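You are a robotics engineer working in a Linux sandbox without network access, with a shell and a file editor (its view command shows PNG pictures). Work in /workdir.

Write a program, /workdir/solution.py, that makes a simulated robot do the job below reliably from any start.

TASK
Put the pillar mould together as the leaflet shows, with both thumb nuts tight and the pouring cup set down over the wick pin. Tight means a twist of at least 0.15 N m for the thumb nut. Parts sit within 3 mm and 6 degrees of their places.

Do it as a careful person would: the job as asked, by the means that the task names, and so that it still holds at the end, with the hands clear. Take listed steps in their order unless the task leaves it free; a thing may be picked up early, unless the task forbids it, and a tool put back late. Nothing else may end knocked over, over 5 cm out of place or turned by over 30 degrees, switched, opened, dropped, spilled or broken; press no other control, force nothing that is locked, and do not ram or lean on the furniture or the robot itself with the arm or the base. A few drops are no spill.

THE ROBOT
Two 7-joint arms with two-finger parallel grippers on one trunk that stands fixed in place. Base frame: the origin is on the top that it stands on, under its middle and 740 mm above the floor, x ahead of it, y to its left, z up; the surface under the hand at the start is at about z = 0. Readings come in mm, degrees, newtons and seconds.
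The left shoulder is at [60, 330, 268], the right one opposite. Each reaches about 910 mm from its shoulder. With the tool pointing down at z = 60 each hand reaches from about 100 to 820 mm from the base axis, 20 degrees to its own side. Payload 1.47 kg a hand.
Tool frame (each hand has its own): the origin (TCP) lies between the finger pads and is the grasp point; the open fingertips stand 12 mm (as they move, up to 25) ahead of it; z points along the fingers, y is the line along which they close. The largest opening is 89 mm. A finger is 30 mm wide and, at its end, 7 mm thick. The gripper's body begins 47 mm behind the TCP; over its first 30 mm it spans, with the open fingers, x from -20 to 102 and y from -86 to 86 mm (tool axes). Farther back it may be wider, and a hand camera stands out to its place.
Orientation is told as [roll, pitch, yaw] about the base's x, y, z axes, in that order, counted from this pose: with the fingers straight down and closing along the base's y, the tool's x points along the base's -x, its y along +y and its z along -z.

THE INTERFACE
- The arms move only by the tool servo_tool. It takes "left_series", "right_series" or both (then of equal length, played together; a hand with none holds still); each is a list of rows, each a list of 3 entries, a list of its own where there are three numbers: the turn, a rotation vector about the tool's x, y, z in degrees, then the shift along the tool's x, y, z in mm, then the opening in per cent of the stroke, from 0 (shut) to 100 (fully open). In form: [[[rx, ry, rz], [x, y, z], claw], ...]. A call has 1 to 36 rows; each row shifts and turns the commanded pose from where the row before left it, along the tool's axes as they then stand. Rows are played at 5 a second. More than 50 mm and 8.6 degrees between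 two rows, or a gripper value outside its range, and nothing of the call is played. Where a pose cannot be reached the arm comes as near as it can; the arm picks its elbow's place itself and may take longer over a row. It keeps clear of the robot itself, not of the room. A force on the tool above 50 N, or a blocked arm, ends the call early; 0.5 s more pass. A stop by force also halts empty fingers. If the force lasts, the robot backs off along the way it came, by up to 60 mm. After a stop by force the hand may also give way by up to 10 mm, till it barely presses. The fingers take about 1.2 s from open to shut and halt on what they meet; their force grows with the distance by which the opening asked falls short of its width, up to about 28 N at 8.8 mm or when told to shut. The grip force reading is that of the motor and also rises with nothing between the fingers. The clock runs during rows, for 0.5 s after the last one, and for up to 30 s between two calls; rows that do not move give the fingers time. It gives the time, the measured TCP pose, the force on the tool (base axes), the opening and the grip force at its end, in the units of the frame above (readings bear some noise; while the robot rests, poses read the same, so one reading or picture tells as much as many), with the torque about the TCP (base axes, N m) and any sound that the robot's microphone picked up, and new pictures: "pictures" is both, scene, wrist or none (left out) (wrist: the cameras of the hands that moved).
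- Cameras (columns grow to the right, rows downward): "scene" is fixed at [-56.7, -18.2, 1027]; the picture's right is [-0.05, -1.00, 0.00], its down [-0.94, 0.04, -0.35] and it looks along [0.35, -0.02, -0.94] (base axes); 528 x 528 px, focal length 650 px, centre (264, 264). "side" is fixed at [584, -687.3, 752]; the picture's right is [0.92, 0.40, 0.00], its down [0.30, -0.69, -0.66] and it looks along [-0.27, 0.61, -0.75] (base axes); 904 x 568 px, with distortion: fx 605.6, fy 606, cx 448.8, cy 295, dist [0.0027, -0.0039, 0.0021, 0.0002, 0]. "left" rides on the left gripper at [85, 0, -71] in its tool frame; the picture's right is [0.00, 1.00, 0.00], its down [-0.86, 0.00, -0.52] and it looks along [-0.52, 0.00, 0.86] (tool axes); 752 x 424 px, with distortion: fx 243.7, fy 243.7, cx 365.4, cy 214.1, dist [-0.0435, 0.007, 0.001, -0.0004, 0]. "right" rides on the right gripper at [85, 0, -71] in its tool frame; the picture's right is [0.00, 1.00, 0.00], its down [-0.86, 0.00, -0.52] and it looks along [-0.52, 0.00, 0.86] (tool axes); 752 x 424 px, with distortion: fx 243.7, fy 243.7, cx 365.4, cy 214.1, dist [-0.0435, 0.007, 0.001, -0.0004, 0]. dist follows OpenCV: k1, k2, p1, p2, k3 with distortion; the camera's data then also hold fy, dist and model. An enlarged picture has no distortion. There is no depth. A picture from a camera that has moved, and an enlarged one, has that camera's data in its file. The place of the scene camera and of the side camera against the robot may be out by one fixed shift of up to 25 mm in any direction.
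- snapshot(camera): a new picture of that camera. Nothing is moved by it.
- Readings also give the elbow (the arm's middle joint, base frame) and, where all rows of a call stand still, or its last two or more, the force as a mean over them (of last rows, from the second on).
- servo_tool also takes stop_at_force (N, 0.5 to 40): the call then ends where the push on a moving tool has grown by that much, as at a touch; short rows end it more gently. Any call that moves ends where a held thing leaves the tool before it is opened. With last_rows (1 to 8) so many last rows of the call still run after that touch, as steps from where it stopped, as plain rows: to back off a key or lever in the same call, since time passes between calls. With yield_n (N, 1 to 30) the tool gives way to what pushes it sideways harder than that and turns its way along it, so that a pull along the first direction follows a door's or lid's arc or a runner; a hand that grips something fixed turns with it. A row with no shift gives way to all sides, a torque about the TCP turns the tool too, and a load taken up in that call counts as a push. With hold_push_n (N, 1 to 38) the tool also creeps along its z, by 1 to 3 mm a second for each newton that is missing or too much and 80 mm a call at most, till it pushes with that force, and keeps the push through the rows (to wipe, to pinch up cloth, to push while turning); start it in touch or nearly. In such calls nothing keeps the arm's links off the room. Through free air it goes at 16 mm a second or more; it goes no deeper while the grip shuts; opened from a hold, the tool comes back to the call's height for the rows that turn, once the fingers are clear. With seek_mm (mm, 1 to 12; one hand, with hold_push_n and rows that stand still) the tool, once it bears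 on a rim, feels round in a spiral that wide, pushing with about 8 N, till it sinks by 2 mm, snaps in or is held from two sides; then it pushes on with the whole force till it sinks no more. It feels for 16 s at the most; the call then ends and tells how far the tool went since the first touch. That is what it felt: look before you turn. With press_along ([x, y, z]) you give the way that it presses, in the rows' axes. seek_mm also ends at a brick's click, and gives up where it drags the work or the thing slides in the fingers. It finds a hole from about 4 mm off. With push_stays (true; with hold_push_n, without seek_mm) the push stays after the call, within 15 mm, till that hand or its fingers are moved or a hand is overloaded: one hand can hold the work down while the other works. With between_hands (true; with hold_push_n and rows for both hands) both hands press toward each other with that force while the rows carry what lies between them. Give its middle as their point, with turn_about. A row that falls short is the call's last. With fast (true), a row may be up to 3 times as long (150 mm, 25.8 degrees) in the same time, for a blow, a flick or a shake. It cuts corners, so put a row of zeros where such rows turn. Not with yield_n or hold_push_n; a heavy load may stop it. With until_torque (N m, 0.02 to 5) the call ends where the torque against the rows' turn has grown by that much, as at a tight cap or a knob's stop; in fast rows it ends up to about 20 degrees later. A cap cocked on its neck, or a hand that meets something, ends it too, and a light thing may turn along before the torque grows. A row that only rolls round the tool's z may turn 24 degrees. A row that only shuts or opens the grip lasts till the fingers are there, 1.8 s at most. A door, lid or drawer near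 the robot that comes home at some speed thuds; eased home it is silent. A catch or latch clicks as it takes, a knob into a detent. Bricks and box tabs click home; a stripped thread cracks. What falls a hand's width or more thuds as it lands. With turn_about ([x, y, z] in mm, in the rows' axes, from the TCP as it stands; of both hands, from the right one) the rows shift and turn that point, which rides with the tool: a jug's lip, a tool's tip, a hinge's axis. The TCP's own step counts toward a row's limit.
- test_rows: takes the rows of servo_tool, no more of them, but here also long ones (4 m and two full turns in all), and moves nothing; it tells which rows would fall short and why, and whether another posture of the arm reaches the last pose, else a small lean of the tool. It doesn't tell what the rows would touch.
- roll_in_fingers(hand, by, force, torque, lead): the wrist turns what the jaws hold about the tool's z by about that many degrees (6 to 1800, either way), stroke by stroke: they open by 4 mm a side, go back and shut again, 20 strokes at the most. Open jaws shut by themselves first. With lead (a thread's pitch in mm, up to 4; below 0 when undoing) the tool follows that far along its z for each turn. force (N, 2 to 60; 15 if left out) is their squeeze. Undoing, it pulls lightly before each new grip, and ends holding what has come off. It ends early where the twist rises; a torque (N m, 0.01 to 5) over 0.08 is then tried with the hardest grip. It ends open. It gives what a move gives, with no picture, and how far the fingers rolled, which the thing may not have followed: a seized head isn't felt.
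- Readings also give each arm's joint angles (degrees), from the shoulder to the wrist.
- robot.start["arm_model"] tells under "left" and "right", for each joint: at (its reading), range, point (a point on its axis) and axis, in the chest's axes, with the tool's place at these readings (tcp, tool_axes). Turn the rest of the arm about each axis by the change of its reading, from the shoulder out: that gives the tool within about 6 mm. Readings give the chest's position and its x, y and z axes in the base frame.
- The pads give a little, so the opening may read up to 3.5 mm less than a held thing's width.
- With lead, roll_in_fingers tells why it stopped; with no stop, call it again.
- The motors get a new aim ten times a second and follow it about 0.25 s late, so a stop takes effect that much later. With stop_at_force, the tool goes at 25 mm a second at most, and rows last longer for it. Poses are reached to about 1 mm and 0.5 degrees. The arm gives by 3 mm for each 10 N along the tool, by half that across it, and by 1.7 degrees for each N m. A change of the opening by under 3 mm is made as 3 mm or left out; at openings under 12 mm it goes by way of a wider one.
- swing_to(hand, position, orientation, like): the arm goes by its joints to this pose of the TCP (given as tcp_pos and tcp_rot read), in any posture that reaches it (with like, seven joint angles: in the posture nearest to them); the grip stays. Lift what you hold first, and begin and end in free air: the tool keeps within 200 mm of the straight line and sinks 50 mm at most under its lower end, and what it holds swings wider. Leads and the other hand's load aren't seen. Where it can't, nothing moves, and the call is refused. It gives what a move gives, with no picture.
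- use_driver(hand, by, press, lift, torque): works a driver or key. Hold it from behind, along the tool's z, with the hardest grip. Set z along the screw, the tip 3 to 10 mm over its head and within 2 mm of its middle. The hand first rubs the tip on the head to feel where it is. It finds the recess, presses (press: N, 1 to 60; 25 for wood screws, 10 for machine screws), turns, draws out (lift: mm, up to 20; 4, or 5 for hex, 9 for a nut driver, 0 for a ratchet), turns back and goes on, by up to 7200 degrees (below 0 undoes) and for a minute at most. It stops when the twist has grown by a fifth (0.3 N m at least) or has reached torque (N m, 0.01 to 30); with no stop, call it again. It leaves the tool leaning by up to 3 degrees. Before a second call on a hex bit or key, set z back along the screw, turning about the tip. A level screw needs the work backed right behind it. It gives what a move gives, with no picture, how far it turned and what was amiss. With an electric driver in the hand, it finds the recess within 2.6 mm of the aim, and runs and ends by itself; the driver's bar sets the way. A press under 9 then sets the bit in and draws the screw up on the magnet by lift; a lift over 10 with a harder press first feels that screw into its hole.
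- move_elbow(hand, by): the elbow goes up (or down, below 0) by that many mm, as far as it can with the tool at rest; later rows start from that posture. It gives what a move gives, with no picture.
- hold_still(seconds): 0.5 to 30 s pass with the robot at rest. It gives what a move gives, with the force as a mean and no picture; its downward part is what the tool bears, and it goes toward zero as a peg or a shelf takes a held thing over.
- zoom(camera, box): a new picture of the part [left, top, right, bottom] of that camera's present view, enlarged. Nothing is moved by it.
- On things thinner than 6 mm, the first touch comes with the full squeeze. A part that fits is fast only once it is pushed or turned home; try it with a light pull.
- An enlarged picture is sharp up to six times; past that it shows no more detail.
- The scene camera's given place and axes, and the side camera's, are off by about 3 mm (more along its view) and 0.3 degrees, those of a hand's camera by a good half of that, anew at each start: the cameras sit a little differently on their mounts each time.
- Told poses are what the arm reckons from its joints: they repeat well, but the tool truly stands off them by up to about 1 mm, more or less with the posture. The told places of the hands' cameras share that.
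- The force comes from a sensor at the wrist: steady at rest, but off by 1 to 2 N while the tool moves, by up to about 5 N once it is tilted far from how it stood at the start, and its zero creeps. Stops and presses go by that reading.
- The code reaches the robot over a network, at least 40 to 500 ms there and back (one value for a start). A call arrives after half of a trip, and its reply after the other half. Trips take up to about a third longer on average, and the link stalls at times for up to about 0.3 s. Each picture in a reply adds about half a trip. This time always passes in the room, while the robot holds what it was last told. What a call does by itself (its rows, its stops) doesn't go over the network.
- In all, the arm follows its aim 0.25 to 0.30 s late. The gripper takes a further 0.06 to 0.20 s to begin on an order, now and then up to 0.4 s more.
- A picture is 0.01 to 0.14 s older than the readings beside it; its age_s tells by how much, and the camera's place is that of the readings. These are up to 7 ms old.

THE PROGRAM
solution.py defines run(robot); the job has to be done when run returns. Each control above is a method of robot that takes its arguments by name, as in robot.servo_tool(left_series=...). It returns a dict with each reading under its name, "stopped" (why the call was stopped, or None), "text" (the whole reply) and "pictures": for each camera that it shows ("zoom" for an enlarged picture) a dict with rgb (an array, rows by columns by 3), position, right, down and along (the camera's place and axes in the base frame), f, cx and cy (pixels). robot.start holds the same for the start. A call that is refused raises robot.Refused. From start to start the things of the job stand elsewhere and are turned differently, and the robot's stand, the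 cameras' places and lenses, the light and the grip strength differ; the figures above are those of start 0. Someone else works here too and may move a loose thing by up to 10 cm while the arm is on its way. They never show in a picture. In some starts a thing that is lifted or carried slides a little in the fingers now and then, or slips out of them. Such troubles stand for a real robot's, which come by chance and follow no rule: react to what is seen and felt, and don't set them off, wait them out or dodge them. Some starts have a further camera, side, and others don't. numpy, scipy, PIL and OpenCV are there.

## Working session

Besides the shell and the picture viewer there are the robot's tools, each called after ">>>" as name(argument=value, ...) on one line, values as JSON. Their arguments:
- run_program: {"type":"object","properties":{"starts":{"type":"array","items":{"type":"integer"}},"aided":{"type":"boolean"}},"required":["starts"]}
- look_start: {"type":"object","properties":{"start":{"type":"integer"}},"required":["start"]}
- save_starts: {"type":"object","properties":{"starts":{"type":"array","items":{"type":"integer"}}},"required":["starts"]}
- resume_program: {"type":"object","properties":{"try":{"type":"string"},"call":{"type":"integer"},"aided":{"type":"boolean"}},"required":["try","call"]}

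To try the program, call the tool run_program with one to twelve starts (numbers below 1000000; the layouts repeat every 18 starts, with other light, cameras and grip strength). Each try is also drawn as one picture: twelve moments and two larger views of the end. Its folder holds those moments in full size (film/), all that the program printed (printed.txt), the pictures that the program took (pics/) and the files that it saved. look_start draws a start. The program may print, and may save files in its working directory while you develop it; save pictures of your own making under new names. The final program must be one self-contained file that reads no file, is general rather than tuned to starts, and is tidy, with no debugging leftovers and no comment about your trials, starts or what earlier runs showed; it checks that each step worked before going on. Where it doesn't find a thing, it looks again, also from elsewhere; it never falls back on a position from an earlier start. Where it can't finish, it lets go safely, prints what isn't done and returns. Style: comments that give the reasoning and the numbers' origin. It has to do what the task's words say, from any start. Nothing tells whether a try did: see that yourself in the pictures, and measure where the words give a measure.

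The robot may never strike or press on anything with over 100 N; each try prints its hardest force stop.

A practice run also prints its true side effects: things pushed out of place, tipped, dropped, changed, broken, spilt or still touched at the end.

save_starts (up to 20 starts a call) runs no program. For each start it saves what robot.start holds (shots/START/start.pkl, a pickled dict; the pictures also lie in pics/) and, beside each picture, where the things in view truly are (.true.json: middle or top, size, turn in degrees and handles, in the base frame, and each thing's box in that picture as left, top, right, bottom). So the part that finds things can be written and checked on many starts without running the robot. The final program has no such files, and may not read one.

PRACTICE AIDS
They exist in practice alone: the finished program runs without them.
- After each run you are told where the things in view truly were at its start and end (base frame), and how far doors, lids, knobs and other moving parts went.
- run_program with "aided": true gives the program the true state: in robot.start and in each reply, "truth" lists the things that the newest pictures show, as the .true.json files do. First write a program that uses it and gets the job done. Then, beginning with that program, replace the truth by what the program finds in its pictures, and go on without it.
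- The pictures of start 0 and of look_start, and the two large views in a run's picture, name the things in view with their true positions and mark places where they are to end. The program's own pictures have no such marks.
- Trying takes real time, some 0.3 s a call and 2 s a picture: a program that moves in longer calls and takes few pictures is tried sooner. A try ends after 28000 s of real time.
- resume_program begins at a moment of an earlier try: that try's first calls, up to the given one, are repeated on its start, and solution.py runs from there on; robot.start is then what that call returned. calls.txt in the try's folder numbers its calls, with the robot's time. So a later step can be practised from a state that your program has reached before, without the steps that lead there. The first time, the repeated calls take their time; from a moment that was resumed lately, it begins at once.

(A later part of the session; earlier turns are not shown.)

```bash
cd /workdir && cat src/40_motion.py; cat dbg.py drop.py
```

```text
# ----------------------------------------------------------------------------------------
# Arms and hands
# ----------------------------------------------------------------------------------------

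class Arm:
    """An arm's kinematics, from the model that the robot gives of it."""

    # A wall may stand 200 mm beside a shoulder (y = 330); the elbow's housing is 115 mm thick.
    ELBOW_SPREAD = 400.0
    JOINT_MARGIN = 8.0

    def __init__(self, model, chest):
        self.at, self.range = np.array(model["at"]), np.array(model["range"])
        self.points = apply(chest, model["point"])
        self.axes = unit(np.array(model["axis"]) @ chest[:3, :3].T)
        self.tool = chest @ from_axes(model["tcp"], *model["tool_axes"])
        self.shoulder = self.points[0]

    def forward(self, joints):
        """The tool's pose, and a point on each joint's axis and that axis."""
        pose, points, axes = np.eye(4), [], []
        for point, axis, angle in zip(self.points, self.axes, joints - self.at):
            points.append(pose[:3, :3] @ point + pose[:3, 3])
            axes.append(pose[:3, :3] @ axis)
            step = turn(axis, angle)
            step[:3, 3] = point - step[:3, :3] @ point
            pose = pose @ step
        return pose @ self.tool, np.array(points), np.array(axes)

    def solve(self, tool, seed, fixed=()):
        """The joints that reach the pose with the least change from seed, as rows do; or None."""
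        joints, lever = np.array(seed, float), 300.0  # mm that count as much as one radian
        for _ in range(25):
            pose, points, axes = self.forward(joints)
            twist = cv2.Rodrigues(tool[:3, :3] @ pose[:3, :3].T)[0].ravel()
            error = np.r_[place(tool) - place(pose), lever * twist]
            if np.linalg.norm(error) < 0.5:
                return joints
            jacobian = np.r_[np.cross(axes, place(pose) - points).T, lever * axes.T]
            jacobian[:, list(fixed)] = 0
            step = np.degrees(jacobian.T @ np.linalg.solve(jacobian @ jacobian.T + 100 * np.eye(6),
                                                           error))
            joints += step * min(1, 30 / abs(step).max())
        return None

    def follow(self, joints, goal):
        """The joints after a straight move to goal; None if the arm may not go that way."""
        for tool in straight(self.forward(joints)[0], goal, 40, 15):
            joints = self.solve(tool, joints)
            if joints is None or not self.allows(joints):
                return None
        return joints

    def slack(self, joints):
        """Degrees left to the nearest joint's end."""
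        return np.minimum(joints - self.range[:, 0], self.range[:, 1] - joints).min()

    def allows(self, joints):
        spheres = self.spheres(joints)
        # The forearm's corner is 30 mm slimmer than the elbow.
        spread = max(abs(spheres[3, 1]), abs(spheres[4, 1]) - 30)
        # A wrist that is turned over would have to swing wide to get anywhere else.
        return (self.slack(joints) > self.JOINT_MARGIN and spread < self.ELBOW_SPREAD
                and abs(joints[4]) < 115)

    def spheres(self, joints):
        """The links as rows of (x, y, z, radius): shoulder to elbow (3), corner (4) to flange."""
        tool, points, axes = self.forward(joints)
        corner = points[4] + axes[4] * ((points[3] - points[4]) @ axes[4])
        centres = np.vstack([np.linspace(points[0], points[3], 4), np.linspace(corner, points[4], 5),
                             apply(tool, [(0, 0, -330), (0, 0, -250)])])
        # The first two include the margin that the robot keeps between one arm and the other.
        return np.c_[centres, [132, 115, 85, 100, 75, 60, 60, 70, 75, 55, 55]]

    def postures(self, tool):
        """Postures for a pose: with the elbow straight up first, then swung to the sides."""
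        flange = apply(tool, (0, 0, -260)) - self.shoulder
        if np.linalg.norm(flange) > 720:  # upper arm 298, forearm 351, wrist 76
            return
        bearing = heading(flange) * np.sign(self.axes[0, 2])
        upright = tool[2, 2] < -0.95
        for swivel in (0, 15, -15, 35, -35):
            for wrist in [(0, 60)] if upright else [(0, 60), (80, 60), (-80, 60), (0, -40)]:
                joints = self.solve(tool, [bearing, -10, swivel, 120, *wrist, 0], fixed=[2])
                if joints is not None:
                    joints[[0, 4, 6]] = wrap(joints[[0, 4, 6]])
                    if self.allows(joints):
                        yield joints


def straight(start, goal, step, angle):
    """Poses along the straight line to goal, at most step mm and angle degrees apart."""
    way, twist = place(goal) - place(start), rotation_vector(inverse(start) @ goal)
    count = max(1, math.ceil(max(np.linalg.norm(way) / step, np.linalg.norm(twist) / angle)))
    return [shift(way * k / count) @ start @ turn(twist, k / count) for k in range(1, count + 1)]


class Hand:
    """One arm with its gripper and camera: its newest readings and its simple moves."""

    def __init__(self, robot, name):
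        start = robot.start
        self.robot, self.name, self.side = robot, name, 1 if name == "left" else -1
        self.arm = Arm(start["arm_model"][name],
                       from_axes(start["chest position"], *start["chest axes"]))
        self.load = None       # what it holds: a Load
        self.lost_at = None    # where it was when it last lost a load
        self.read(start)
        self.aim = self.pose   # the commanded pose, from which rows count
        self.claw = 100.0
        self.shunned = []      # poses at which it has failed
        self.camera = Camera(name)
        self.lens = View(start["pictures"][name], self.camera)
        self.mount = inverse(self.pose) @ self.lens.told

    def own(self, x, y, z, yaw):
        """A pose with the fingers down, given for the left hand and mirrored for the right."""
        return pointing_down((x, y * self.side, z), yaw * self.side)

    def read(self, reply):
        def reading(key):
            return np.array(reply[f"{self.name}_{key}"], float)

        roll, pitch, yaw = reading("tcp_rot")
        self.pose = (shift(reading("tcp_pos")) @ turn(Z, yaw) @ turn(Y, pitch) @ turn(X, roll)
                     @ FINGERS_DOWN)
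        self.joints, self.width = reading("joint angles"), float(reading("width"))
        self.force = reading("ft_force")
        self.stopped, self.rested = reply["stopped"], False
        if self.load and (self.width < self.load.width - 2.5 or self.told_of_loss()):
            load, self.load, self.aim = self.load, None, self.pose
            self.lost_at = place(self.pose)
            # Left to themselves, the fingers might shut on a stud or the wick pin.
            self.set_opening(load.grasp.width + PLAY)
            raise Setback(f"the {load.shape.name} has slipped out of the fingers")
        return reply

    def told_of_loss(self):
        """The robot's own word of a loss may come a call after the fingers have shown it."""
        return "left the tool" in str(self.stopped)

    def series(self, poses):
        steps = [inverse(a) @ b for a, b in zip([self.aim, *poses], poses)]
        rows = [[rotation_vector(step).tolist(), place(step).tolist(), self.claw] for step in steps]
        return {f"{self.name}_series": rows}

    def play(self, poses, **options):
        """Go through the poses; False if the touch that was asked for ended the move early."""
        for first in range(0, len(poses), 36):
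            batch = poses[first:first + 36]
            reply = self.read(self.robot.servo_tool(**self.series(batch), **options))
            fell_short = "out of reach" in reply["text"]
            self.aim = self.pose if self.stopped or fell_short else batch[-1]
            if fell_short:
                self.shunned.append(poses[-1])
                raise OutOfReach(f"the {self.name} arm fell short of a pose")
            if self.told_of_loss():
                return self.play(straight(self.aim, poses[-1], 5, 3), **options)
            if self.stopped and "as much as was asked" in self.stopped:
                return False
            if self.stopped:
                raise Setback(f"the {self.name} hand was stopped: {self.stopped}")
        return True

    def shuns(self, tool):
        """Whether the hand has failed at about that pose, or straight above or below it."""
        return any(alike(tool, at_height(pose, tool[2, 3]), 15, 15) for pose in self.shunned)

    def reaches(self, goal):
        """Ask the robot whether a straight move to goal is open to this arm."""
        reply = self.robot.test_rows(**self.series(straight(self.aim, goal, 35, 7)))
        return "every row is in reach" in reply["text"]

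    def move(self, goal):
        """A straight move through free air."""
        for _ in range(3):
            self.play(straight(self.aim, goal, 35, 7))
            if alike(self.pose, goal, 2.2, 1.3):  # what friction in the joints may leave
                return
            self.aim = self.pose  # a push or a roll has moved the commanded pose

    def feel(self, goal, force, step=5.0):
        """A straight, slow move that ends at a touch; True if it got all the way."""
        return self.play(straight(self.aim, goal, step, 3), stop_at_force=force)

    def home_in(self, goal, point, force):
        """Come down the last few mm to goal so that point (tool frame) is right over its place.

        Friction leaves the joints up to 1 mm short, so each step adds what the one before
        left undone. Returns that correction, for going on downward; None after a touch.
        """
        bias, target = np.eye(4), apply(goal, point)
        for height in (6, 4, 2, 0):
            if not self.feel(bias @ shift(0, 0, height) @ goal, force):
                return None
            miss = 0.8 * (target - apply(self.pose, point))
            twist = 0.8 * rotation_vector(goal @ inverse(self.pose))[2]
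            bias = shift(*miss[:2], 0) @ about(target, turn(Z, twist)) @ bias
        return bias

    def swing(self, goal, joints):
        """Go to the posture by the joints; False if the robot finds no way there."""
        yaw, pitch, roll = Rotation.from_matrix((goal @ FINGERS_DOWN)[:3, :3]).as_euler("ZYX", True)
        try:
            self.read(self.robot.swing_to(hand=self.name, position=place(goal).tolist(),
                                          orientation=[roll, pitch, yaw], like=joints.tolist()))
        except self.robot.Refused:
            return False
        self.aim = self.pose if self.stopped else goal
        if self.told_of_loss():
            return self.swing(goal, joints)
        if self.stopped:
            raise Setback(f"the {self.name} arm was stopped: {self.stopped}")
        return True

    def set_opening(self, width):
        self.claw = min(100.0, 100 * width / STROKE)
        self.play([self.aim])

    def roll(self, by, torque):
        """Screw down what stands between the fingers; True once it takes that torque."""
        self.read(self.robot.roll_in_fingers(hand=self.name, by=by, torque=torque,
                                             lead=THREAD_PITCH))
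        self.aim, self.claw = self.pose, 100 * self.width / STROKE
        slipping = re.search(r"strokes slip, at about ([\d.]+)", str(self.stopped))
        return ("rose to the torque" in str(self.stopped)
                or bool(slipping) and float(slipping[1]) > 0.85 * torque)

    def rest(self, seconds=0.5):
        """The arm creeps on by some tenths of a millimetre after a call; wait that out."""
        if not self.rested:
            self.read(self.robot.hold_still(seconds=seconds))
            self.rested = True

    def view(self, picture):
        """Pictures and TCP readings disagree by about 1 mm; rows go by the readings."""
        tool = told_pose(picture) @ inverse(self.mount)  # its axes have more digits
        tool[:3, 3] = place(self.pose)
        return View({**picture, "position": place(tool @ self.mount)}, self.camera, tool,
                    self.width, self.lens.gain)

    def look_around(self):
        self.rest()
        return self.view(self.robot.snapshot(camera=self.name)["pictures"][self.name])

    def faces(self, point):
        """Whether the point is well within the camera's view."""
        self.lens.told = self.pose @ self.mount
        return self.lens.in_frame(self.lens.project(point), 30)

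    def look_at(self, points, margin):
        """An enlarged picture of the points, with margin mm around them."""
        self.rest()
        self.lens.told = self.pose @ self.mount
        return self.view(enlarge(self.robot, self.lens, points, margin))


# ======== development hooks (not part of the final program) ========
import time as _time, pickle as _pickle, traceback as _tb, sys as _sys
from PIL import Image as _Image
np.set_printoptions(precision=2, suppress=True, linewidth=200)
_N = {"call": 0, "fit": 0}
_SAVE = []
_TRUTH = {}
_LOG = []
_print = print
def print(*a):
    _LOG.append(" ".join(map(str, a))); _print(*a)
def _log(*a): _LOG.append(" ".join(map(str, a)))
def _v(a, n=1): return "(" + ",".join(f"{x:.{n}f}" for x in a) + ")"
def _desc(p):
    return f"{p.shape.name} {_v(p.middle, 2)} yaw {heading(p.pose[:3,0]):.2f} tilt {p.tilt:.2f}"
def _who():
    f = _sys._getframe(2); names = []
    while f and len(names) < 2:
        if not f.f_code.co_name.startswith(("_", "<", "play", "run", "refit")): names.append(f.f_code.co_name)
        f = f.f_back
    return "<".join(names)
class _Spy:
    def __init__(s, robot): s.r = robot; s.start = robot.start; s.Refused = robot.Refused
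    def __getattr__(s, name):
        def call(**kw):
            try: r = getattr(s.r, name)(**kw)
            except s.Refused as e:
                _log(f"   REFUSED {name} {_who()} {_v(kw.get('position', ()),0)} {_v(kw.get('orientation', ()),0)} {_v(kw.get('like', ()),0)} {e}"); raise
            _N["call"] += 1
            if name in ("zoom", "snapshot"):
                for t in r.get("truth") or []: _TRUTH[t["name"]] = [u for u in r["truth"] if u["name"] == t["name"]]
                return r
            if name == "test_rows":
                _log(f"#{_N['call']} test_rows {r['text'][:300]}"); return r
            for n in ("left", "right"):
                if kw.get("hand") == n or n + "_series" in kw:
                    opt = {k: v for k, v in kw.items() if k not in ("hand", "like", "position", "orientation") and "series" not in k}
                    extra = [l for l in r["text"].split("\n") if not l.startswith(("left_", "right_", "t:", "chest", "left joints", "right joints", "stopped"))]
                    _log(f"#{_N['call']} t{r['t']:.0f} {_who()} {n[0].upper()} {_v(r[n+'_tcp_pos'])} {_v(r[n+'_tcp_rot'])} F{_v(r[n+'_ft_force'])} Tz{r[n+'_torque'][2]} w{r[n+'_width']}"
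                          + (f" q{[round(v) for v in r[n+'_joint angles']]}" if name == "swing_to" else "") + "".join(f" {k[:4]}={v}" for k, v in opt.items())
                          + ((" TOUCH" if "as much as was asked" in r["stopped"] else f" STOP {r['stopped'].split('):')[-1][:60]}") if r["stopped"] else "") + (f" {extra}" if extra else ""))
            return r
        return call
_fit = fit
def fit(part, views, spread, reach, others=(), frame=None, calibrate=None):
    fix0 = [v.camera.fix.copy() for v in views]
    out, share = _fit(part, views, spread, reach, others, frame, calibrate)
    who = _who()
    if "pose_by_colour" not in who:
        _N["fit"] += 1
        d = inverse(frame if frame is not None else shift(part.middle))
        m = d @ out.pose @ inverse(part.pose) @ inverse(d)
        _log(f"   fit{_N['fit']} {who} {_desc(out)} share {share:.2f} moved {_v(place(m))} {_v(rotation_vector(m))}"
              + (f" fix {place(calibrate.fix)} {rotation_vector(calibrate.fix)}" if calibrate else ""))
        _SAVE.append(dict(n=_N["fit"], who=who, shape=part.shape.name, pose=part.pose, out=out.pose, share=share, spread=spread, reach=reach, frame=frame,
                          others=[(o.shape.name, o.pose) for o in others], views=[(v._id, f, v.camera.fix.copy()) for v, f in zip(views, fix0)]))
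    return out, share
_pbc = pose_by_colour
def pose_by_colour(shape, views, xy, support, others=()):
    out, score = _pbc(shape, views, xy, support, others)
    _N["fit"] += 1
    _log(f"   fit{_N['fit']} by_colour {np.array(xy)} {_desc(out)} score {score:.2f}")
    _SAVE.append(dict(n=_N["fit"], who="colour", shape=shape.name, pose=out.pose, out=out.pose, share=score, xy=xy,
                      others=[(o.shape.name, o.pose) for o in others], views=[(v._id, v.camera.fix.copy(), v.camera.fix.copy()) for v in views]))
    return out, score
_search = search
def search(shape, views, bench, centre, radius):
    t = _time.process_time(); out = _search(shape, views, bench, centre, radius); known = bench.parts()
    _N["fit"] += 1
    truth = [(u["centre"], u["yaw"], u["tilt"]) for u in _TRUTH.get(shape.name, [])]
    _log(f"   fit{_N['fit']} SEARCH {shape.name} at {_v(centre,0)} r{radius:.0f} {len(views)} views {len(out)} guesses cpu {_time.process_time()-t:.1f} truth {truth}")
    first = out[0].pose if out else shift(centre)
    _SAVE.append(dict(n=_N["fit"], who="search", shape=shape.name, pose=first, out=first, share=0, centre=centre, radius=radius, truth=truth,
                      others=[(o.shape.name, o.pose) for o in known], views=[(v._id, v.camera.fix.copy(), v.camera.fix.copy()) for v in views]))
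    return out
_note = Scout.note
def _note2(self, part):
    n = len(self.bench.loose); _note(self, part)
    _log(f"   {'NOTED' if len(self.bench.loose) > n else 'not noted'} {_who()} {_desc(part)} truth {[(u['centre'], u['yaw'], u['tilt']) for u in _TRUTH.get(part.shape.name, [])]}")
Scout.note = _note2
_staging = Planner.staging
def _staging2(self, hands, part):
    t = _time.process_time(); plan = _staging(self, hands, part)
    _log(f"   STAGING {_desc(part)} -> " + (f"{plan[0].name} w{plan[1].width} c{plan[1].cost:.1f} {_desc(plan[2])}" if plan else "none") + f" cpu {_time.process_time()-t:.0f}")
    _N["fit"] += 1
    _SAVE.append(dict(n=_N["fit"], who="staging", shape=part.shape.name, pose=part.pose, out=part.pose, views=[], others=[(o.shape.name, o.pose) for o in self.bench.parts(without=part)]))
    return plan
Planner.staging = _staging2
_VIEWS = []
_vinit = View.__init__
def _view_init(self, picture, camera, tool=None, width=None, gain=None):
    _vinit(self, picture, camera, tool, width, gain)
    self._id = len(_VIEWS)
    pic = dict(picture); pic["rgb"] = cv2.imencode(".png", np.ascontiguousarray(picture["rgb"]))[1]
    _VIEWS.append((pic, camera.name, tool, width, self.gain, _N["call"]))
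View.__init__ = _view_init
_run = run
def run(robot):
    t = _time.process_time()
    try:
        _run(_Spy(robot))
    except Exception:
        _log(_tb.format_exc()); print("CRASH", _tb.format_exc().strip().split("\n")[-1])
    print("cpu", round(_time.process_time() - t), "pictures", len(_VIEWS), "calls", _N["call"])
    open("log.txt", "w").write("\n".join(_LOG) + "\n")
    _pickle.dump((_VIEWS, _SAVE), open("fits.pkl", "wb"))


# ======== practice only: let parts fall, to exercise the recovery ========
DROPS = {"clamp collar":1,"top plate":1,"pouring cup":1}
_RNG = []
def _fall(job, hand, way):
    rng = _RNG[0]
    tilt = turn(X, rng.uniform(-1, 1) * {"top plate": 40, "clamp collar": 30}.get(hand.load.shape.name, 15)) @ turn(Y, rng.uniform(-12, 12))
    goal = shift(0, 0, 12) @ hand.aim @ tilt
    if hand.pose[2, 2] > -0.9: goal = hand.aim
    try: hand.move(goal)
    except OutOfReach: pass
    poses = straight(hand.aim, shift(way) @ hand.aim, 30, 7); poses = poses + [poses[-1]] * 6
    key, rows = list(hand.series(poses).items())[0]
    for row in rows[max(0, len(rows) - 8):-4]: row[2] = min(100, (hand.load.grasp.width + 25) / 0.889)
    print(f"DROP {hand.load.shape.name} at {place(poses[-1]).round()}")
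    hand.aim = poses[-1]
    hand.read(hand.robot.servo_tool(**{key: rows}))
    hand.rest(1.5)
_insert = Job.insert
def _insert2(self, hand, step, seat, lean):
    if not _RNG: _RNG.append(np.random.default_rng(int(self.robot.start["pictures"]["left"]["rgb"].sum())))
    rng = _RNG[0]; name = step.shape.name
    if rng.random() < DROPS.get(name, 0):
        DROPS[name] = max(0, DROPS[name] - 1) if DROPS[name] >= 1 else 0
        if rng.random() < OVER_MOULD:
            self.rig.swing_over(hand, self.bench.base.pose @ seat @ inverse(hand.load.pose))
            _fall(self, hand, np.r_[rng.uniform(-25, 25, 2), 0])
        else:
            self.rig.rise(hand)
            _fall(self, hand, (self.bench.base.middle - place(hand.aim)) * (1, 1, 0) * rng.uniform(0, 0.5))
    return _insert(self, hand, step, seat, lean)
Job.insert = _insert2
OVER_MOULD = 0.6
STOP_AFTER = 99
_tasks = Job.tasks
Job.tasks = lambda self: [] if len(self.bench.fitted) >= STOP_AFTER else _tasks(self)
```

```bash
cd /workdir && cat src/30_vision.py
```

```text
# ----------------------------------------------------------------------------------------
# Vision
# ----------------------------------------------------------------------------------------

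class Camera:
    """fix is the camera's true pose in the frame of its told pose; calibration finds it."""

    def __init__(self, name):
        self.name, self.fix = name, np.eye(4)


def told_pose(picture):
    return from_axes(*(picture[key] for key in ("position", "right", "down", "along")))


class View:
    """One picture with its camera; for a hand camera also the tool's pose and opening."""

    def __init__(self, picture, camera, tool=None, width=None, gain=None):
        self.camera, self.told, self.tool, self.width = camera, told_pose(picture), tool, width
        self.focal = np.array([picture["f"], picture.get("fy", picture["f"])])
        self.centre = np.array([picture["cx"], picture["cy"]]) - 0.5  # array indices
        self.dist = np.array(picture.get("dist", np.zeros(5)), float)
        rgb = picture["rgb"].astype(np.float32)
        self.size = np.array(rgb.shape[1::-1])
        self.gain = grey_balance(rgb) if gain is None else gain
        self.rgb = rgb * self.gain
        self._layers = {}

    @property
    def pose(self):
        return self.told @ self.camera.fix

    @property
    def eye(self):
        return place(self.pose)

    def project(self, points):
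        """Pixels of points; those behind the lens or far outside it land off the picture."""
        local = apply(inverse(self.pose), points)
        depth = np.maximum(local[..., 2], 1e-3)
        x, y = local[..., 0] / depth, local[..., 1] / depth
        k1, k2, p1, p2, k3 = self.dist
        r2 = np.minimum(x * x + y * y, 6.0)
        scale = 1 + r2 * (k1 + r2 * (k2 + r2 * k3))
        bent = np.stack([x * scale + 2 * p1 * x * y + p2 * (r2 + 2 * x * x),
                         y * scale + 2 * p2 * x * y + p1 * (r2 + 2 * y * y)], -1)
        return np.where(r2[..., None] < 6.0, bent * self.focal + self.centre, -1e4)

    def rays(self, pixels):
        flat = (np.asarray(pixels, float).reshape(-1, 1, 2) - self.centre) / self.focal
        flat = cv2.undistortPoints(flat, np.eye(3), self.dist).reshape(-1, 2)
        return unit(np.c_[flat, np.ones(len(flat))]) @ self.pose[:3, :3].T

    def on_level(self, pixels, z):
        """Where the rays through the pixels meet the level plane at height z."""
        rays = self.rays(pixels)
        return self.eye + rays * ((z - self.eye[2]) / np.minimum(rays[:, 2], -1e-3))[:, None]

    def pixels_per_mm(self, point):
        return self.focal[0] / max(apply(inverse(self.pose), point)[2], 20.0)

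    def in_frame(self, pixels, margin=3):
        return np.all((pixels >= margin) & (pixels < self.size - margin), axis=-1)

    def behind_gripper(self, points):
        """Which points this camera's own fingers or palm hide."""
        if self.tool is None:
            return np.zeros(len(points), bool)
        to_tool = inverse(self.tool)
        eye = apply(to_tool, self.eye)
        ways = apply(to_tool, points) - eye
        boxes = gripper_boxes(self.width)[:-3] + [[-1, -0.3, -1], [1, 0.3, 1]]
        cuts = (boxes[:, :, None, :] - eye) / np.where(abs(ways) < 1e-9, 1e-9, ways)
        enter, leave = cuts.min(1).max(-1), cuts.max(1).min(-1)
        return np.any((enter < leave) & (enter < 1) & (leave > 0), axis=0)

    def layer(self, colour, blur):
        """The share (0..1) of a colour in each pixel; for None, the shades themselves."""
        if (colour, blur) not in self._layers:
            if colour is None:
                image = np.sqrt(self.rgb + 10)  # evens out edges in light and in shadow
            else:
                image = colour_share(cv2.GaussianBlur(self.rgb, (0, 0), 0.8), colour)
            self._layers[colour, blur] = cv2.GaussianBlur(image, (0, 0), blur)
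        return self._layers[colour, blur]


def grey_balance(rgb):
    """Gains that take out the colour cast: board, table and walls are mostly grey."""
    pixels = rgb[::4, ::4].reshape(-1, 3)
    top, low = pixels.max(1), pixels.min(1)
    grey = pixels[(top > 45) & (top < 250) & (top - low < 0.25 * top)]
    if len(grey) < 200:
        return np.ones(3, np.float32)
    return 1 / np.median(grey / grey.mean(1, keepdims=True), axis=0)


def colour_share(rgb, colour):
    """Chroma over brightness, so that shadow hardly matters; 0.5 is the border.

    The parts reach about twice the border's value. The pink wall, the blue-grey camera
    pole and the wooden stand (against yellow) stay at about half of it.
    """
    r, g, b = np.moveaxis(rgb / (rgb.sum(-1, keepdims=True) + 25), -1, 0)
    strength = {"pink": lambda: np.minimum(r - g, 2.2 * (b - g)) / 0.09,
                "blue": lambda: np.minimum(b - r, 2.5 * (g - r)) / 0.14,
                "yellow": lambda: np.minimum(g - b, r - b) / 0.14}[colour]()
    return np.clip(strength - 0.5, 0, 1).astype(np.float32)


def crosses(part, points, directions, steps):
    """Whether the lines from points along directions, tried at steps, enter the part."""
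    to_part = inverse(part.pose)
    start, way = apply(to_part, points), directions @ to_part[:3, :3].T
    near = np.linalg.norm(np.cross(part.shape.middle - start, way), axis=1) < part.shape.radius
    hit = np.zeros(len(points), bool)
    tried = start[near, None] + steps[:, None] * way[near, None]
    hit[near] = part.shape.contains(tried).any(1)
    return hit


SIGHT_STEPS = np.r_[0.3, 0.6, 1, 1.5, 2.2, 3, 4, 5.5, np.arange(7, 200, 2.0)]


def visible_edges(part, view, others):
    """Edge samples of a part that the view shows: points and tangents, in the base frame."""
    samples = part.shape.edges_from(apply(inverse(part.pose), view.eye))
    points, tangents = apply(part.pose, samples[:, :3]), samples[:, 3:] @ part.pose[:3, :3].T
    keep = view.in_frame(view.project(points)) & ~view.behind_gripper(points)
    for blocker in (part, *others):
        index = np.flatnonzero(keep)
        keep[index] = ~crosses(blocker, points[index], unit(view.eye - points[index]), SIGHT_STEPS)
    return points[keep], tangents[keep]


class Edges:
    """The visible edge samples of a part in a view, each with the picture's edges near it.

    With by_colour only the silhouette counts, and only where the part's colour ends the
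    right way round: that finds the part from far off. Without, any change of shade does.
    """

    PEAKS = 4

    def __init__(self, part, view, others, reach, by_colour):
        self.view = view
        points, tangents = visible_edges(part, view, others)
        sight = unit(view.eye - points)
        across = unit(np.cross(tangents, sight))
        if by_colour:
            steps = np.r_[-SIGHT_STEPS[:50], 0, SIGHT_STEPS[:50]]
            inner, outer = (crosses(part, points + s * across, sight, steps) for s in (-0.7, 0.7))
            across *= np.where(inner, 1, -1)[:, None]
            keep = inner != outer
            for other in others:
                if other.shape.colour == part.shape.colour:  # no border shows against it
                    keep &= ~crosses(other, points + 3 * across, -sight, SIGHT_STEPS)
            points, tangents, across = points[keep], tangents[keep], across[keep]
        self.local = apply(inverse(part.pose), points)
        pixels = view.project(points)
        along = unit(view.project(points + 0.1 * tangents) - pixels)
        self.normals = along[:, ::-1] * [1, -1]
        self.normals *= np.sign(((view.project(points + across) - pixels) * self.normals)
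                                .sum(1, keepdims=True))
        self.scale = view.pixels_per_mm(part.middle)
        self.peaks = self.strength = np.zeros((len(points), self.PEAKS))
        if len(points):
            self._search(pixels, along, max(reach * self.scale, 3.0),
                         part.shape.colour if by_colour else None)

    def _search(self, pixels, along, reach, colour):
        step = max(0.5, reach / 24)
        offsets = step * np.arange(-round(reach / step) - 2, round(reach / step) + 3)
        image = self.view.layer(colour, max(0.7, round(step)))
        profile = 0
        for slide in (-1.5, 0, 1.5):  # a mean along the edge quiets the grain
            at = (pixels + slide * along)[:, None] + offsets[:, None] * self.normals[:, None]
            profile = profile + cv2.remap(image, at.astype(np.float32), None, cv2.INTER_CUBIC,
                                          borderMode=cv2.BORDER_REPLICATE) / 3
        change = profile[:, :-2] - profile[:, 2:]
        # Scaled so that a clear edge gives about 1 and grain about 0.1.
        slope = np.maximum(change, 0) / 0.15 if colour else np.linalg.norm(change, axis=2) / 0.6
        before, here, after = slope[:, :-2], slope[:, 1:-1], slope[:, 2:]
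        strength = here * ((here > before) & (here >= after) & (here > 0.2))
        exact = offsets[2:-2] + step * (before - after) / (2 * np.minimum(
            before - 2 * here + after, -1e-6))
        best = np.argsort(-strength, axis=1)[:, :self.PEAKS]
        self.strength = np.minimum(np.take_along_axis(strength, best, 1), 2.0)
        found = np.where(self.strength > 0, np.take_along_axis(exact, best, 1), 0)
        self.peaks = (pixels * self.normals).sum(1, keepdims=True) + found

    def levels(self, pose):
        """The samples' places along their normals, in pixels, with the part at pose."""
        return (self.view.project(apply(pose, self.local)) * self.normals).sum(1)

    def match(self, levels, tolerance):
        """Each sample's distance to the edge that suits it best, and the trust in it."""
        sigma = max(tolerance * self.scale, 0.7)
        gaps = self.peaks - levels[:, None]
        trust = np.sqrt(self.strength) * np.exp(-0.5 * (gaps / sigma) ** 2)
        best = trust.argmax(1)[:, None]
        return (np.take_along_axis(gaps, best, 1)[:, 0],
                np.take_along_axis(trust, best, 1)[:, 0] / sigma ** 2)

    def hits(self, pose):
        near = abs(self.peaks - self.levels(pose)[:, None]) < max(0.35 * self.scale, 1.0)
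        return np.any(near & (self.strength > 0), axis=1)


# How far a pose may stray from the first guess: three shifts (mm), three turns (degrees).
FREE = (10, 10, 10, 20, 20, 20)
RESTING = (10, 10, 1.5, 0.3, 0.3, 10)
LEVEL = (10, 10, 0.01, 0.01, 0.01, 10)
MOUNT_SPREAD = (2.5, 2.5, 3.5, 0.25, 0.25, 0.25)  # the stated error of a hand camera's pose


def nudge(step):
    return shift(step[:3]) @ turn(step[3:])


def fit(part, views, spread, reach, others=(), frame=None, calibrate=None):
    """Move the part until its edges lie on those of the pictures.

    It moves in the axes of frame (by default the base's, about the part's middle), held
    back by spread. reach is how far off the guess may be. calibrate names a camera whose
    mounting error is found along with it. Returns the part and the share of its visible
    edges that the pictures bear out.
    """
    frame = shift(part.middle) if frame is None else frame
    start, first_fix = inverse(frame) @ part.pose, calibrate and calibrate.fix
    prior = 1 / np.square(np.r_[spread, MOUNT_SPREAD if calibrate else []])
    state = np.zeros(len(prior))

    def pose_for(values):
        if calibrate:
            calibrate.fix = first_fix @ nudge(values[6:])
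        return frame @ nudge(values[:6]) @ start

    coarse = [reach / 2 ** k for k in range(6) if reach / 2 ** k > 1.1]
    stages = [(stage, bool(part.shape.colour)) for stage in coarse]
    stages += [(stage, False) for stage in (1.8, 1.0, 0.7) if stage <= reach]
    for stage, by_colour in stages:
        moved = Part(part.shape, pose_for(state))
        found = [Edges(moved, view, others, stage, by_colour) for view in views]
        found = [edges for edges in found if len(edges.local)]
        if not found:
            return Part(part.shape, pose_for(0 * state)), 0.0

        def levels(values):
            pose = pose_for(values)
            return np.concatenate([edges.levels(pose) for edges in found])

        jacobian = np.column_stack([(levels(state + 0.01 * e) - levels(state - 0.01 * e)) / 0.02
                                    for e in np.eye(len(state))])
        for tolerance in stage * np.geomspace(0.6, 0.2, 6):
            pose = pose_for(state)
            gaps, trust = np.hstack([edges.match(edges.levels(pose), tolerance) for edges in found])
            weighted = jacobian.T * trust * 0.25  # neighbouring samples share their errors
            state = state + np.linalg.solve(weighted @ jacobian + np.diag(prior),
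                                            weighted @ gaps - prior * state)
    pose = pose_for(state)
    hits = np.concatenate([edges.hits(pose) for edges in found])
    return Part(part.shape, pose), hits.sum() / max(len(hits), 25)


def levelled(part):
    """The part turned by the least angle that lays it squarely on a level top."""
    up = part.pose[2, :3]
    if part.shape.is_round and abs(up[2]) < 0.7:
        square = up * (1, 1, 0)
    else:
        square = up * (abs(up) == abs(up).max())
    return part.moved(about(part.middle, least_turn(part.pose[:3, :3] @ square, Z)))


def refit(part, views, reach, others=()):
    """Fit a part that most likely rests squarely, but may lean on something."""
    if part.shape is PIN and part.tilt < 10:  # it stands in a hole, and can only lean
        return fit(part, views, (1.5, 1.5, 0.3, 1.2, 1.2, 0.1), min(reach, 4), others,
                   frame=shift(place(part.pose)))
    rested, share = levelled(part), 0.0
    if alike(rested.pose, part.pose, math.inf, 20):
        rested, share = fit(rested, views, RESTING, reach, others)
    if share > 0.85 or part.shape is PIN and len(views) < 2:  # one view leaves a rod's tilt open
        return rested, share
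    tilted, tilted_share = fit(part, views, FREE, reach, others)
    return (tilted, tilted_share) if tilted_share > share + 0.08 else (rested, share)


def slid_along(pin, views, others):
    """The pin slid along itself to where most of it shows, since its sides cannot tell that;
    and whether its sides end there. Those of a long rim, which may pass for it, go on."""
    def evidence(guess, way):
        guess = guess.moved(shift(way * guess.axis))
        return sum((Edges(guess, view, others, 0.7, False).hits(guess.pose) - 0.5).sum()
                   for view in views)

    pin = pin.moved(shift(max(range(-36, 37, 3), key=lambda way: evidence(pin, way)) * pin.axis))
    # 40 mm of both sides make 32 samples in each view.
    return pin, evidence(pin, 0) - max(evidence(pin, 40), evidence(pin, -40)) > 6 * len(views)


def new_colour(view, colour, known):
    """The pixels of a colour that no known part accounts for."""
    mask = (view.layer(colour, 0.7) > 0.5).astype(np.uint8)
    mask = cv2.morphologyEx(mask, cv2.MORPH_CLOSE, np.ones((3, 3), np.uint8))
    for part in known:
        wooden = part.shape in (STAND, BAR)  # wood may pass for yellow
        if part.shape.colour == colour or wooden and colour == "yellow":
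            mask[cv2.dilate(silhouette(part, view, 1), np.ones((7, 7), np.uint8)) > 0] = 0
    return mask


def blobs(view, colour, z, known):
    """Patches of a colour that are no known part: their middles at height z and sizes in mm^2."""
    _, _, stats, centres = cv2.connectedComponentsWithStats(new_colour(view, colour, known))
    result = []
    for area, centre in zip(stats[1:, cv2.CC_STAT_AREA], centres[1:]):
        if area >= 20:
            point = view.on_level(centre, z)[0]
            slant = unit(point - view.eye) @ view.pose[:3, 2]
            if not view.behind_gripper(point[None])[0]:
                result.append((point, area * slant / view.pixels_per_mm(point) ** 2))
    return result


def silhouette(part, view, shrink):
    """The part's outline filled in, in a picture that is shrink times smaller."""
    gap = 2 * round(1.2 * view.pixels_per_mm(part.middle) / shrink) + 1  # between skin points
    pixels = np.round((view.project(part.skin) + 0.5) / shrink - 0.5).astype(int)
    size = np.round(view.size / shrink).astype(int)
    pixels = pixels[np.all((pixels >= 0) & (pixels < size), axis=1)]
    mask = np.zeros(size[::-1], np.uint8)
    mask[pixels[:, 1], pixels[:, 0]] = 1
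    return cv2.morphologyEx(mask, cv2.MORPH_CLOSE, np.ones((max(gap, 3),) * 2, np.uint8))


def colour_match(part, view, search):
    """How well the part's silhouette covers a patch of its colour and ends where that ends.

    Returns the best match (1 is perfect) within search mm, and the part slid there.
    """
    shrink = max(1.0, round(2.0 * view.pixels_per_mm(part.middle) * 2) / 2)
    body = silhouette(part, view, shrink)
    if body.sum() < 10:
        return 0.0, part
    fringe = cv2.dilate(body, np.ones((5, 5), np.uint8))
    x, y, w, h = cv2.boundingRect(fringe)
    fringe = fringe - body
    template = (body / body.sum() - 0.7 * fringe / max(fringe.sum(), 1))[y:y + h, x:x + w]
    pad = round(search * view.pixels_per_mm(part.middle) / shrink)
    share = cv2.resize(view.layer(part.shape.colour, 0.7), body.shape[::-1],
                       interpolation=cv2.INTER_AREA)
    window = np.pad(share, pad)[y:y + h + 2 * pad, x:x + w + 2 * pad]
    scores = cv2.matchTemplate(window, template.astype(np.float32), cv2.TM_CCORR)
    _, best, _, spot = cv2.minMaxLoc(scores)
    middle = part.middle
    moved = view.on_level(view.project(middle) + shrink * (np.array(spot) - pad), middle[2])[0]
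    return best, part.moved(shift(moved - middle))


def pose_by_colour(shape, views, xy, support, others=()):
    """Find how a coloured part lies near xy, trying each way in which it can rest.

    support(xy) is the height of the top there. Returns the part and a score up to 1,
    which favours the upright pose a little, as the likeliest.
    """
    guesses = []
    for index, rest in enumerate(shape.rests):
        spins = shape.is_round and abs(rest[2, 2]) > 0.99
        ranked = []
        for yaw in [0] if spins else range(0, 360, 15):
            part = resting(shape, turn(Z, yaw) @ rest, xy, support(xy))
            _, part = colour_match(part, views[0], 45)
            _, part = colour_match(part, views[0], 8)
            ranked.append((np.mean([colour_match(part, view, 8)[0] for view in views]), part))
        ranked.sort(key=lambda guess: -guess[0])
        # A half turned end for end looks much the same, so keep the runner-up as well.
        unlike = [guess for guess in ranked
                  if not alike(guess[1].pose, ranked[0][1].pose, math.inf, 100)]
        guesses += ranked[:1] + unlike[:1]
    guesses.sort(key=lambda guess: -guess[0])
    results = []
    for match, part in guesses[:6]:
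        if match > guesses[0][0] - 0.2:
            part, share = refit(part, views, 8, others)
            match = np.mean([colour_match(part, view, 0)[0] for view in views])
            results.append((part, (share + match) / 2 + 0.03 * (part.tilt < 5)))
    return max(results, key=lambda result: result[1])


def poses_by_edges(part, view, area, count=3, grid=2.0):
    """Likely places within area (x0, y0, x1, y1) for a part that rests as it does over the origin.

    The picture is mapped onto the level at which the part has most edges, and these are
    slid and turned over it. Edge directions are doubled, so light and dark may swap.
    """
    samples = part.shape.edges_from(apply(inverse(part.pose), (0, 0, 1e4)))
    points, tangents = apply(part.pose, samples[:, :3]), samples[:, 3:] @ part.pose[:3, :3].T
    top = max(points[:, 2], key=lambda z: (abs(points[:, 2] - z) < 0.5).sum() + z / 99)
    on_top = abs(points[:, 2] - top) < 0.5
    points, tangents = points[on_top] @ (1, 1j, 0), tangents[on_top] @ (1, 1j, 0)
    plane = np.stack(np.meshgrid(np.arange(area[0], area[2], grid),
                                 np.arange(area[1], area[3], grid), top), -1)[:, :, 0]
    pixels = view.project(plane)
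    image = cv2.remap(view.layer(None, 0.7).mean(2), pixels.astype(np.float32), None,
                      cv2.INTER_LINEAR, borderMode=cv2.BORDER_REPLICATE)
    slope = (cv2.Sobel(image, -1, 1, 0) + 1j * cv2.Sobel(image, -1, 0, 1)) / 8
    field = slope ** 2 / (abs(slope) ** 2 + 0.15 ** 2) * view.in_frame(pixels)
    half = math.ceil(part.shape.radius / grid)
    found = []
    for yaw in range(0, 180, 2):
        spin = np.exp(1j * math.radians(yaw))
        cells = np.round(points * spin / grid) + half * (1 + 1j)
        template = np.zeros((2 * half + 1, 2 * half + 1), complex)
        np.add.at(template, (cells.imag.astype(int), cells.real.astype(int)),
                  -(tangents * spin) ** 2 / len(cells))
        scores = sum(cv2.filter2D(take(field).astype(np.float32), -1,
                                  take(template).astype(np.float32),
                                  borderType=cv2.BORDER_CONSTANT) for take in (np.real, np.imag))
        _, score, _, (column, row) = cv2.minMaxLoc(scores)
        found.append((score, part.moved(shift(plane[row, column, :2], 0) @ turn(Z, yaw))))
    result = []
    for score, guess in sorted(found, key=lambda item: -item[0]):
        if all(math.dist(guess.middle, other.middle) > 15 for _, other in result):
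            result.append((score, guess))
    return result[:count]


def straight_edges(view, known, scale):
    """The straight edges of a picture that no known part accounts for, as pairs of pixels."""
    claimed = np.zeros(view.size[::-1], np.uint8)
    for part in known:
        points, tangents = visible_edges(part, view, [p for p in known if p is not part])
        strokes = view.project(np.stack([points - 1.5 * tangents, points + 1.5 * tangents], 1))
        cv2.polylines(claimed, strokes.round().astype(np.int32), False, 1, round(2.5 * scale))
    shades = np.clip(30 * view.layer(None, 0.7).mean(2) - 150, 0, 255).astype(np.uint8)
    lines = cv2.createLineSegmentDetector().detect(shades)[0]
    lines = np.zeros((0, 2, 2)) if lines is None else lines.reshape(-1, 2, 2)
    along = np.linspace(lines[:, 0], lines[:, 1], 9, axis=1).clip(0, view.size - 1).astype(int)
    return lines[claimed[along[..., 1], along[..., 0]].mean(1) < 0.7]


class Signs:
    """What several views show of a part that is not known yet: its colour, or else new edges."""

    FAR, HIDDEN = 6.0, 3.0  # mm: the most that a miss counts, and where a known part is in view

    def __init__(self, colour, views, known, centre):
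        self.views, self.lines, self.distances = views, [], []
        for view in views:
            scale = view.pixels_per_mm(centre)
            shown = np.zeros(view.size[::-1], np.uint8)
            if colour:
                shown[:] = new_colour(view, colour, known)
            else:
                self.lines.append(straight_edges(view, known, scale))
                cv2.polylines(shown, self.lines[-1].round().astype(np.int32), False, 1)
            limit = np.pad(np.full(shown[1:-1, 1:-1].shape, self.FAR), 1,
                           constant_values=self.HIDDEN)
            for part in known:
                limit[silhouette(part, view, 1) > 0] = self.HIDDEN
            self.distances.append(np.minimum(
                cv2.distanceTransform(1 - shown, cv2.DIST_L2, 3) / scale, limit))

    def miss(self, points):
        """How far points are from any sign, on average over the views."""
        total = 0
        for view, distance in zip(self.views, self.distances):
            pixels = view.project(points).clip(0, view.size - 1).round().astype(int)
            total = total + distance[pixels[..., 1], pixels[..., 0]]
        return total / len(self.views)

    def lines_in_space(self, centre):
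        """The ends of the long edges: each end is tried at all heights along its line of sight."""
        found = []
        for view, lines in zip(self.views, self.lines):
            lengths = np.linalg.norm(lines[:, 0] - lines[:, 1], axis=1) / view.pixels_per_mm(centre)
            for line in lines[np.argsort(-lengths)][:min(25, (lengths > 15).sum())]:
                ends = np.array([view.on_level(line, z) for z in np.arange(0, 160, 2.5)])
                starts, stops = np.broadcast_arrays(ends[:, None, 0], ends[None, :, 1])
                tried = np.linspace(starts, stops, 8, axis=2).reshape(-1, 8, 3)
                miss = self.miss(tried).mean(1) + abs(tried[:, 0, 2] - tried[:, -1, 2]) / 200
                found.append((miss.min(), tried[miss.argmin(), [0, -1]]))
        return [ends for miss, ends in found if miss < 1.8]


def search(shape, views, bench, centre, radius):
    """Likely poses of a part that may lie any way at all within radius of centre.

    Random poses are hung on points that have the part's colour in all views, or laid along
    new straight edges. The best of them are then shaken, less and less, toward the signs.
    """
    random, count = np.random.default_rng(0), 20000
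    signs = Signs(shape.colour, views, bench.parts(), centre)
    samples = shape.edges[:, :3] if shape is PLATE else shape.skin
    if shape.colour:
        points = random.uniform((-radius, -radius, 0), (radius, radius, 150), (400000, 3))
        points[:, :2] += centre[:2]
        anchors = random.choice(points[np.argsort(signs.miss(points))[:100]], count)
        ways, hooks = random.normal(size=(count, 3)), samples
    else:
        lines = [line for line in signs.lines_in_space(centre)
                 if bench.may_hold_a_part(line.mean(0)) and not all(map(bench.on_rim, line))]
        if not lines:
            return []
        lines = random.choice(lines, count)
        anchors, ways = lines.mean(1), lines[:, 1] - lines[:, 0]
        hooks = samples if shape is PIN else samples[abs(shape.edges[:, 3]) > 0.999]
    across = unit(np.cross(ways, random.normal(size=(count, 3))))
    turns = np.stack([unit(ways), across, np.cross(unit(ways), across)], 2)
    turns = np.roll(turns, -1 * (shape is PIN), axis=2)  # the pin's length is along its z
    middles = anchors + np.einsum("nij,nj->ni", turns, shape.middle - random.choice(hooks, count))
    samples = random.choice(samples, 70) - shape.middle

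    def misfit(middles, turns):
        return signs.miss(middles[..., None, :] + samples @ turns.swapaxes(-1, -2)).mean(-1)

    best = np.argsort(misfit(middles, turns))[:200]
    for size in np.geomspace(6, 0.6, 14):
        steps = size * random.normal(size=(2, 12, 200, 3))
        steps[:, 0] = 0
        shaken = Rotation.from_rotvec(steps[1].reshape(-1, 3) / shape.radius).as_matrix()
        middles, turns = middles[best] + steps[0], shaken.reshape(12, -1, 3, 3) @ turns[best]
        misfits = misfit(middles, turns)
        best = (misfits.argmin(0), np.arange(200))
    guesses = []
    for index in np.argsort(misfits[best]):
        guess = Part(shape, from_axes(middles[best][index], *turns[best][index].T)
                     @ shift(-shape.middle))
        # Poses that the part's symmetry makes the same count once.
        if all(cKDTree(other.skin).query(guess.skin[::7])[0].mean() > 2 for other in guesses):
            guesses.append(guess)
        if len(guesses) == 8:
            break
    return guesses


def enlarge(robot, view, points, margin):
    """Have the camera of a view enlarge the points, with margin mm around them."""
    points = np.reshape(points, (-1, 3))
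    pixels = np.clip(view.project(points), 0, view.size)
    low, high = pixels.min(0), pixels.max(0)
    size = high - low + 2 * margin * view.pixels_per_mm(points.mean(0))
    size = view.size * np.clip((size / view.size).max(), 1 / 6, 1)  # sharp up to six times
    corner = np.clip((low + high - size) / 2, 0, view.size - size)
    box = [int(value) for value in (*corner, *(corner + size))]
    return robot.zoom(camera=view.camera.name, box=box)["pictures"]["zoom"]
```

```bash
cd /workdir && ls runs | grep 028; for s in 31 32 33 35; do echo == $s; cat runs/028_start$s/printed.txt | head -30 | cut -c1-160 | uniq -c; done; ls runs/028_start31
```

```text
028_start31
028_start32
028_start33
028_start34
028_start35
028_start36
== 31
      1 DROP clamp collar at [ 311. -321.  204.]
      1 Setback while trying to fit the clamp collar: the clamp collar has slipped out of the fingers.
      1 Setback while trying to fit the clamp collar: the right arm has no posture for a pose.
      1 DROP top plate at [ 344. -115.  204.]
      1 Setback while trying to fit the top plate: the top plate is not on its seat.
      1 Setback while trying to fit the top plate: the mould base is not where it was.
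     15 Setback while trying to fit the clamp collar: the mould base is not where it was.
      1 Giving up: too many setbacks. Not done: fit the first mould half, fit the top plate, fit the first thumb nut, tighten the first thumb nut, fit the second thumb 
      1 cpu 96 pictures 472 calls 901
== 32
      1 DROP clamp collar at [ 254. -148.  204.]
      1 Setback while trying to fit the clamp collar: the clamp collar has slipped out of the fingers.
      1 DROP top plate at [336. 102. 204.]
      1 Setback while trying to fit the top plate: the top plate is not on its seat.
      1 Setback while trying to fit the clamp collar: the clamp collar is not to be found.
      1 Setback while trying to fit the top plate: the top plate is not where it was.
      1 Setback while trying to fit the top plate: no hand gets at the top plate.
      1 Setback while trying to fit the top plate: the mould base is not where it was.
      1 Setback while trying to fit the top plate: the top plate is not to be found.
      1 Setback while trying to fit the top plate: the top plate is not where it was.
      1 Setback while trying to fit the top plate: the mould base is not where it was.
      1 Setback while trying to fit the top plate: the top plate is not to be found.
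      1 Setback while trying to fit the top plate: the mould base is not where it was.
      1 Giving up: the top plate is not to be found. Not done: fit the top plate, fit the first thumb nut, tighten the first thumb nut, fit the second thumb nut, tighte
      1 cpu 281 pictures 563 calls 1486
== 33
      1 DROP clamp collar at [291.  37. 204.]
      1 Setback while trying to fit the clamp collar: the clamp collar is not on its seat.
     16 Setback while trying to fit the clamp collar: no hand gets at the clamp collar.
      1 Giving up: too many setbacks. Not done: fit the clamp collar, fit the top plate, fit the first thumb nut, tighten the first thumb nut, fit the second thumb nut,
      1 cpu 83 pictures 316 calls 623
== 35
      2 Setback while trying to fit the second mould half: the left arm has no posture for a pose.
      1 DROP clamp collar at [319. -33. 204.]
      1 Setback while trying to fit the clamp collar: the clamp collar is not on its seat.
     16 Setback while trying to fit the clamp collar: no hand gets at the clamp collar.
      1 Giving up: too many setbacks. Not done: fit the clamp collar, fit the top plate, fit the first thumb nut, tighten the first thumb nut, fit the second thumb nut,
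      1 cpu 61 pictures 297 calls 580
calls.txt
film
film.png
fits.pkl
log.txt
pics
printed.txt
solution.py
```

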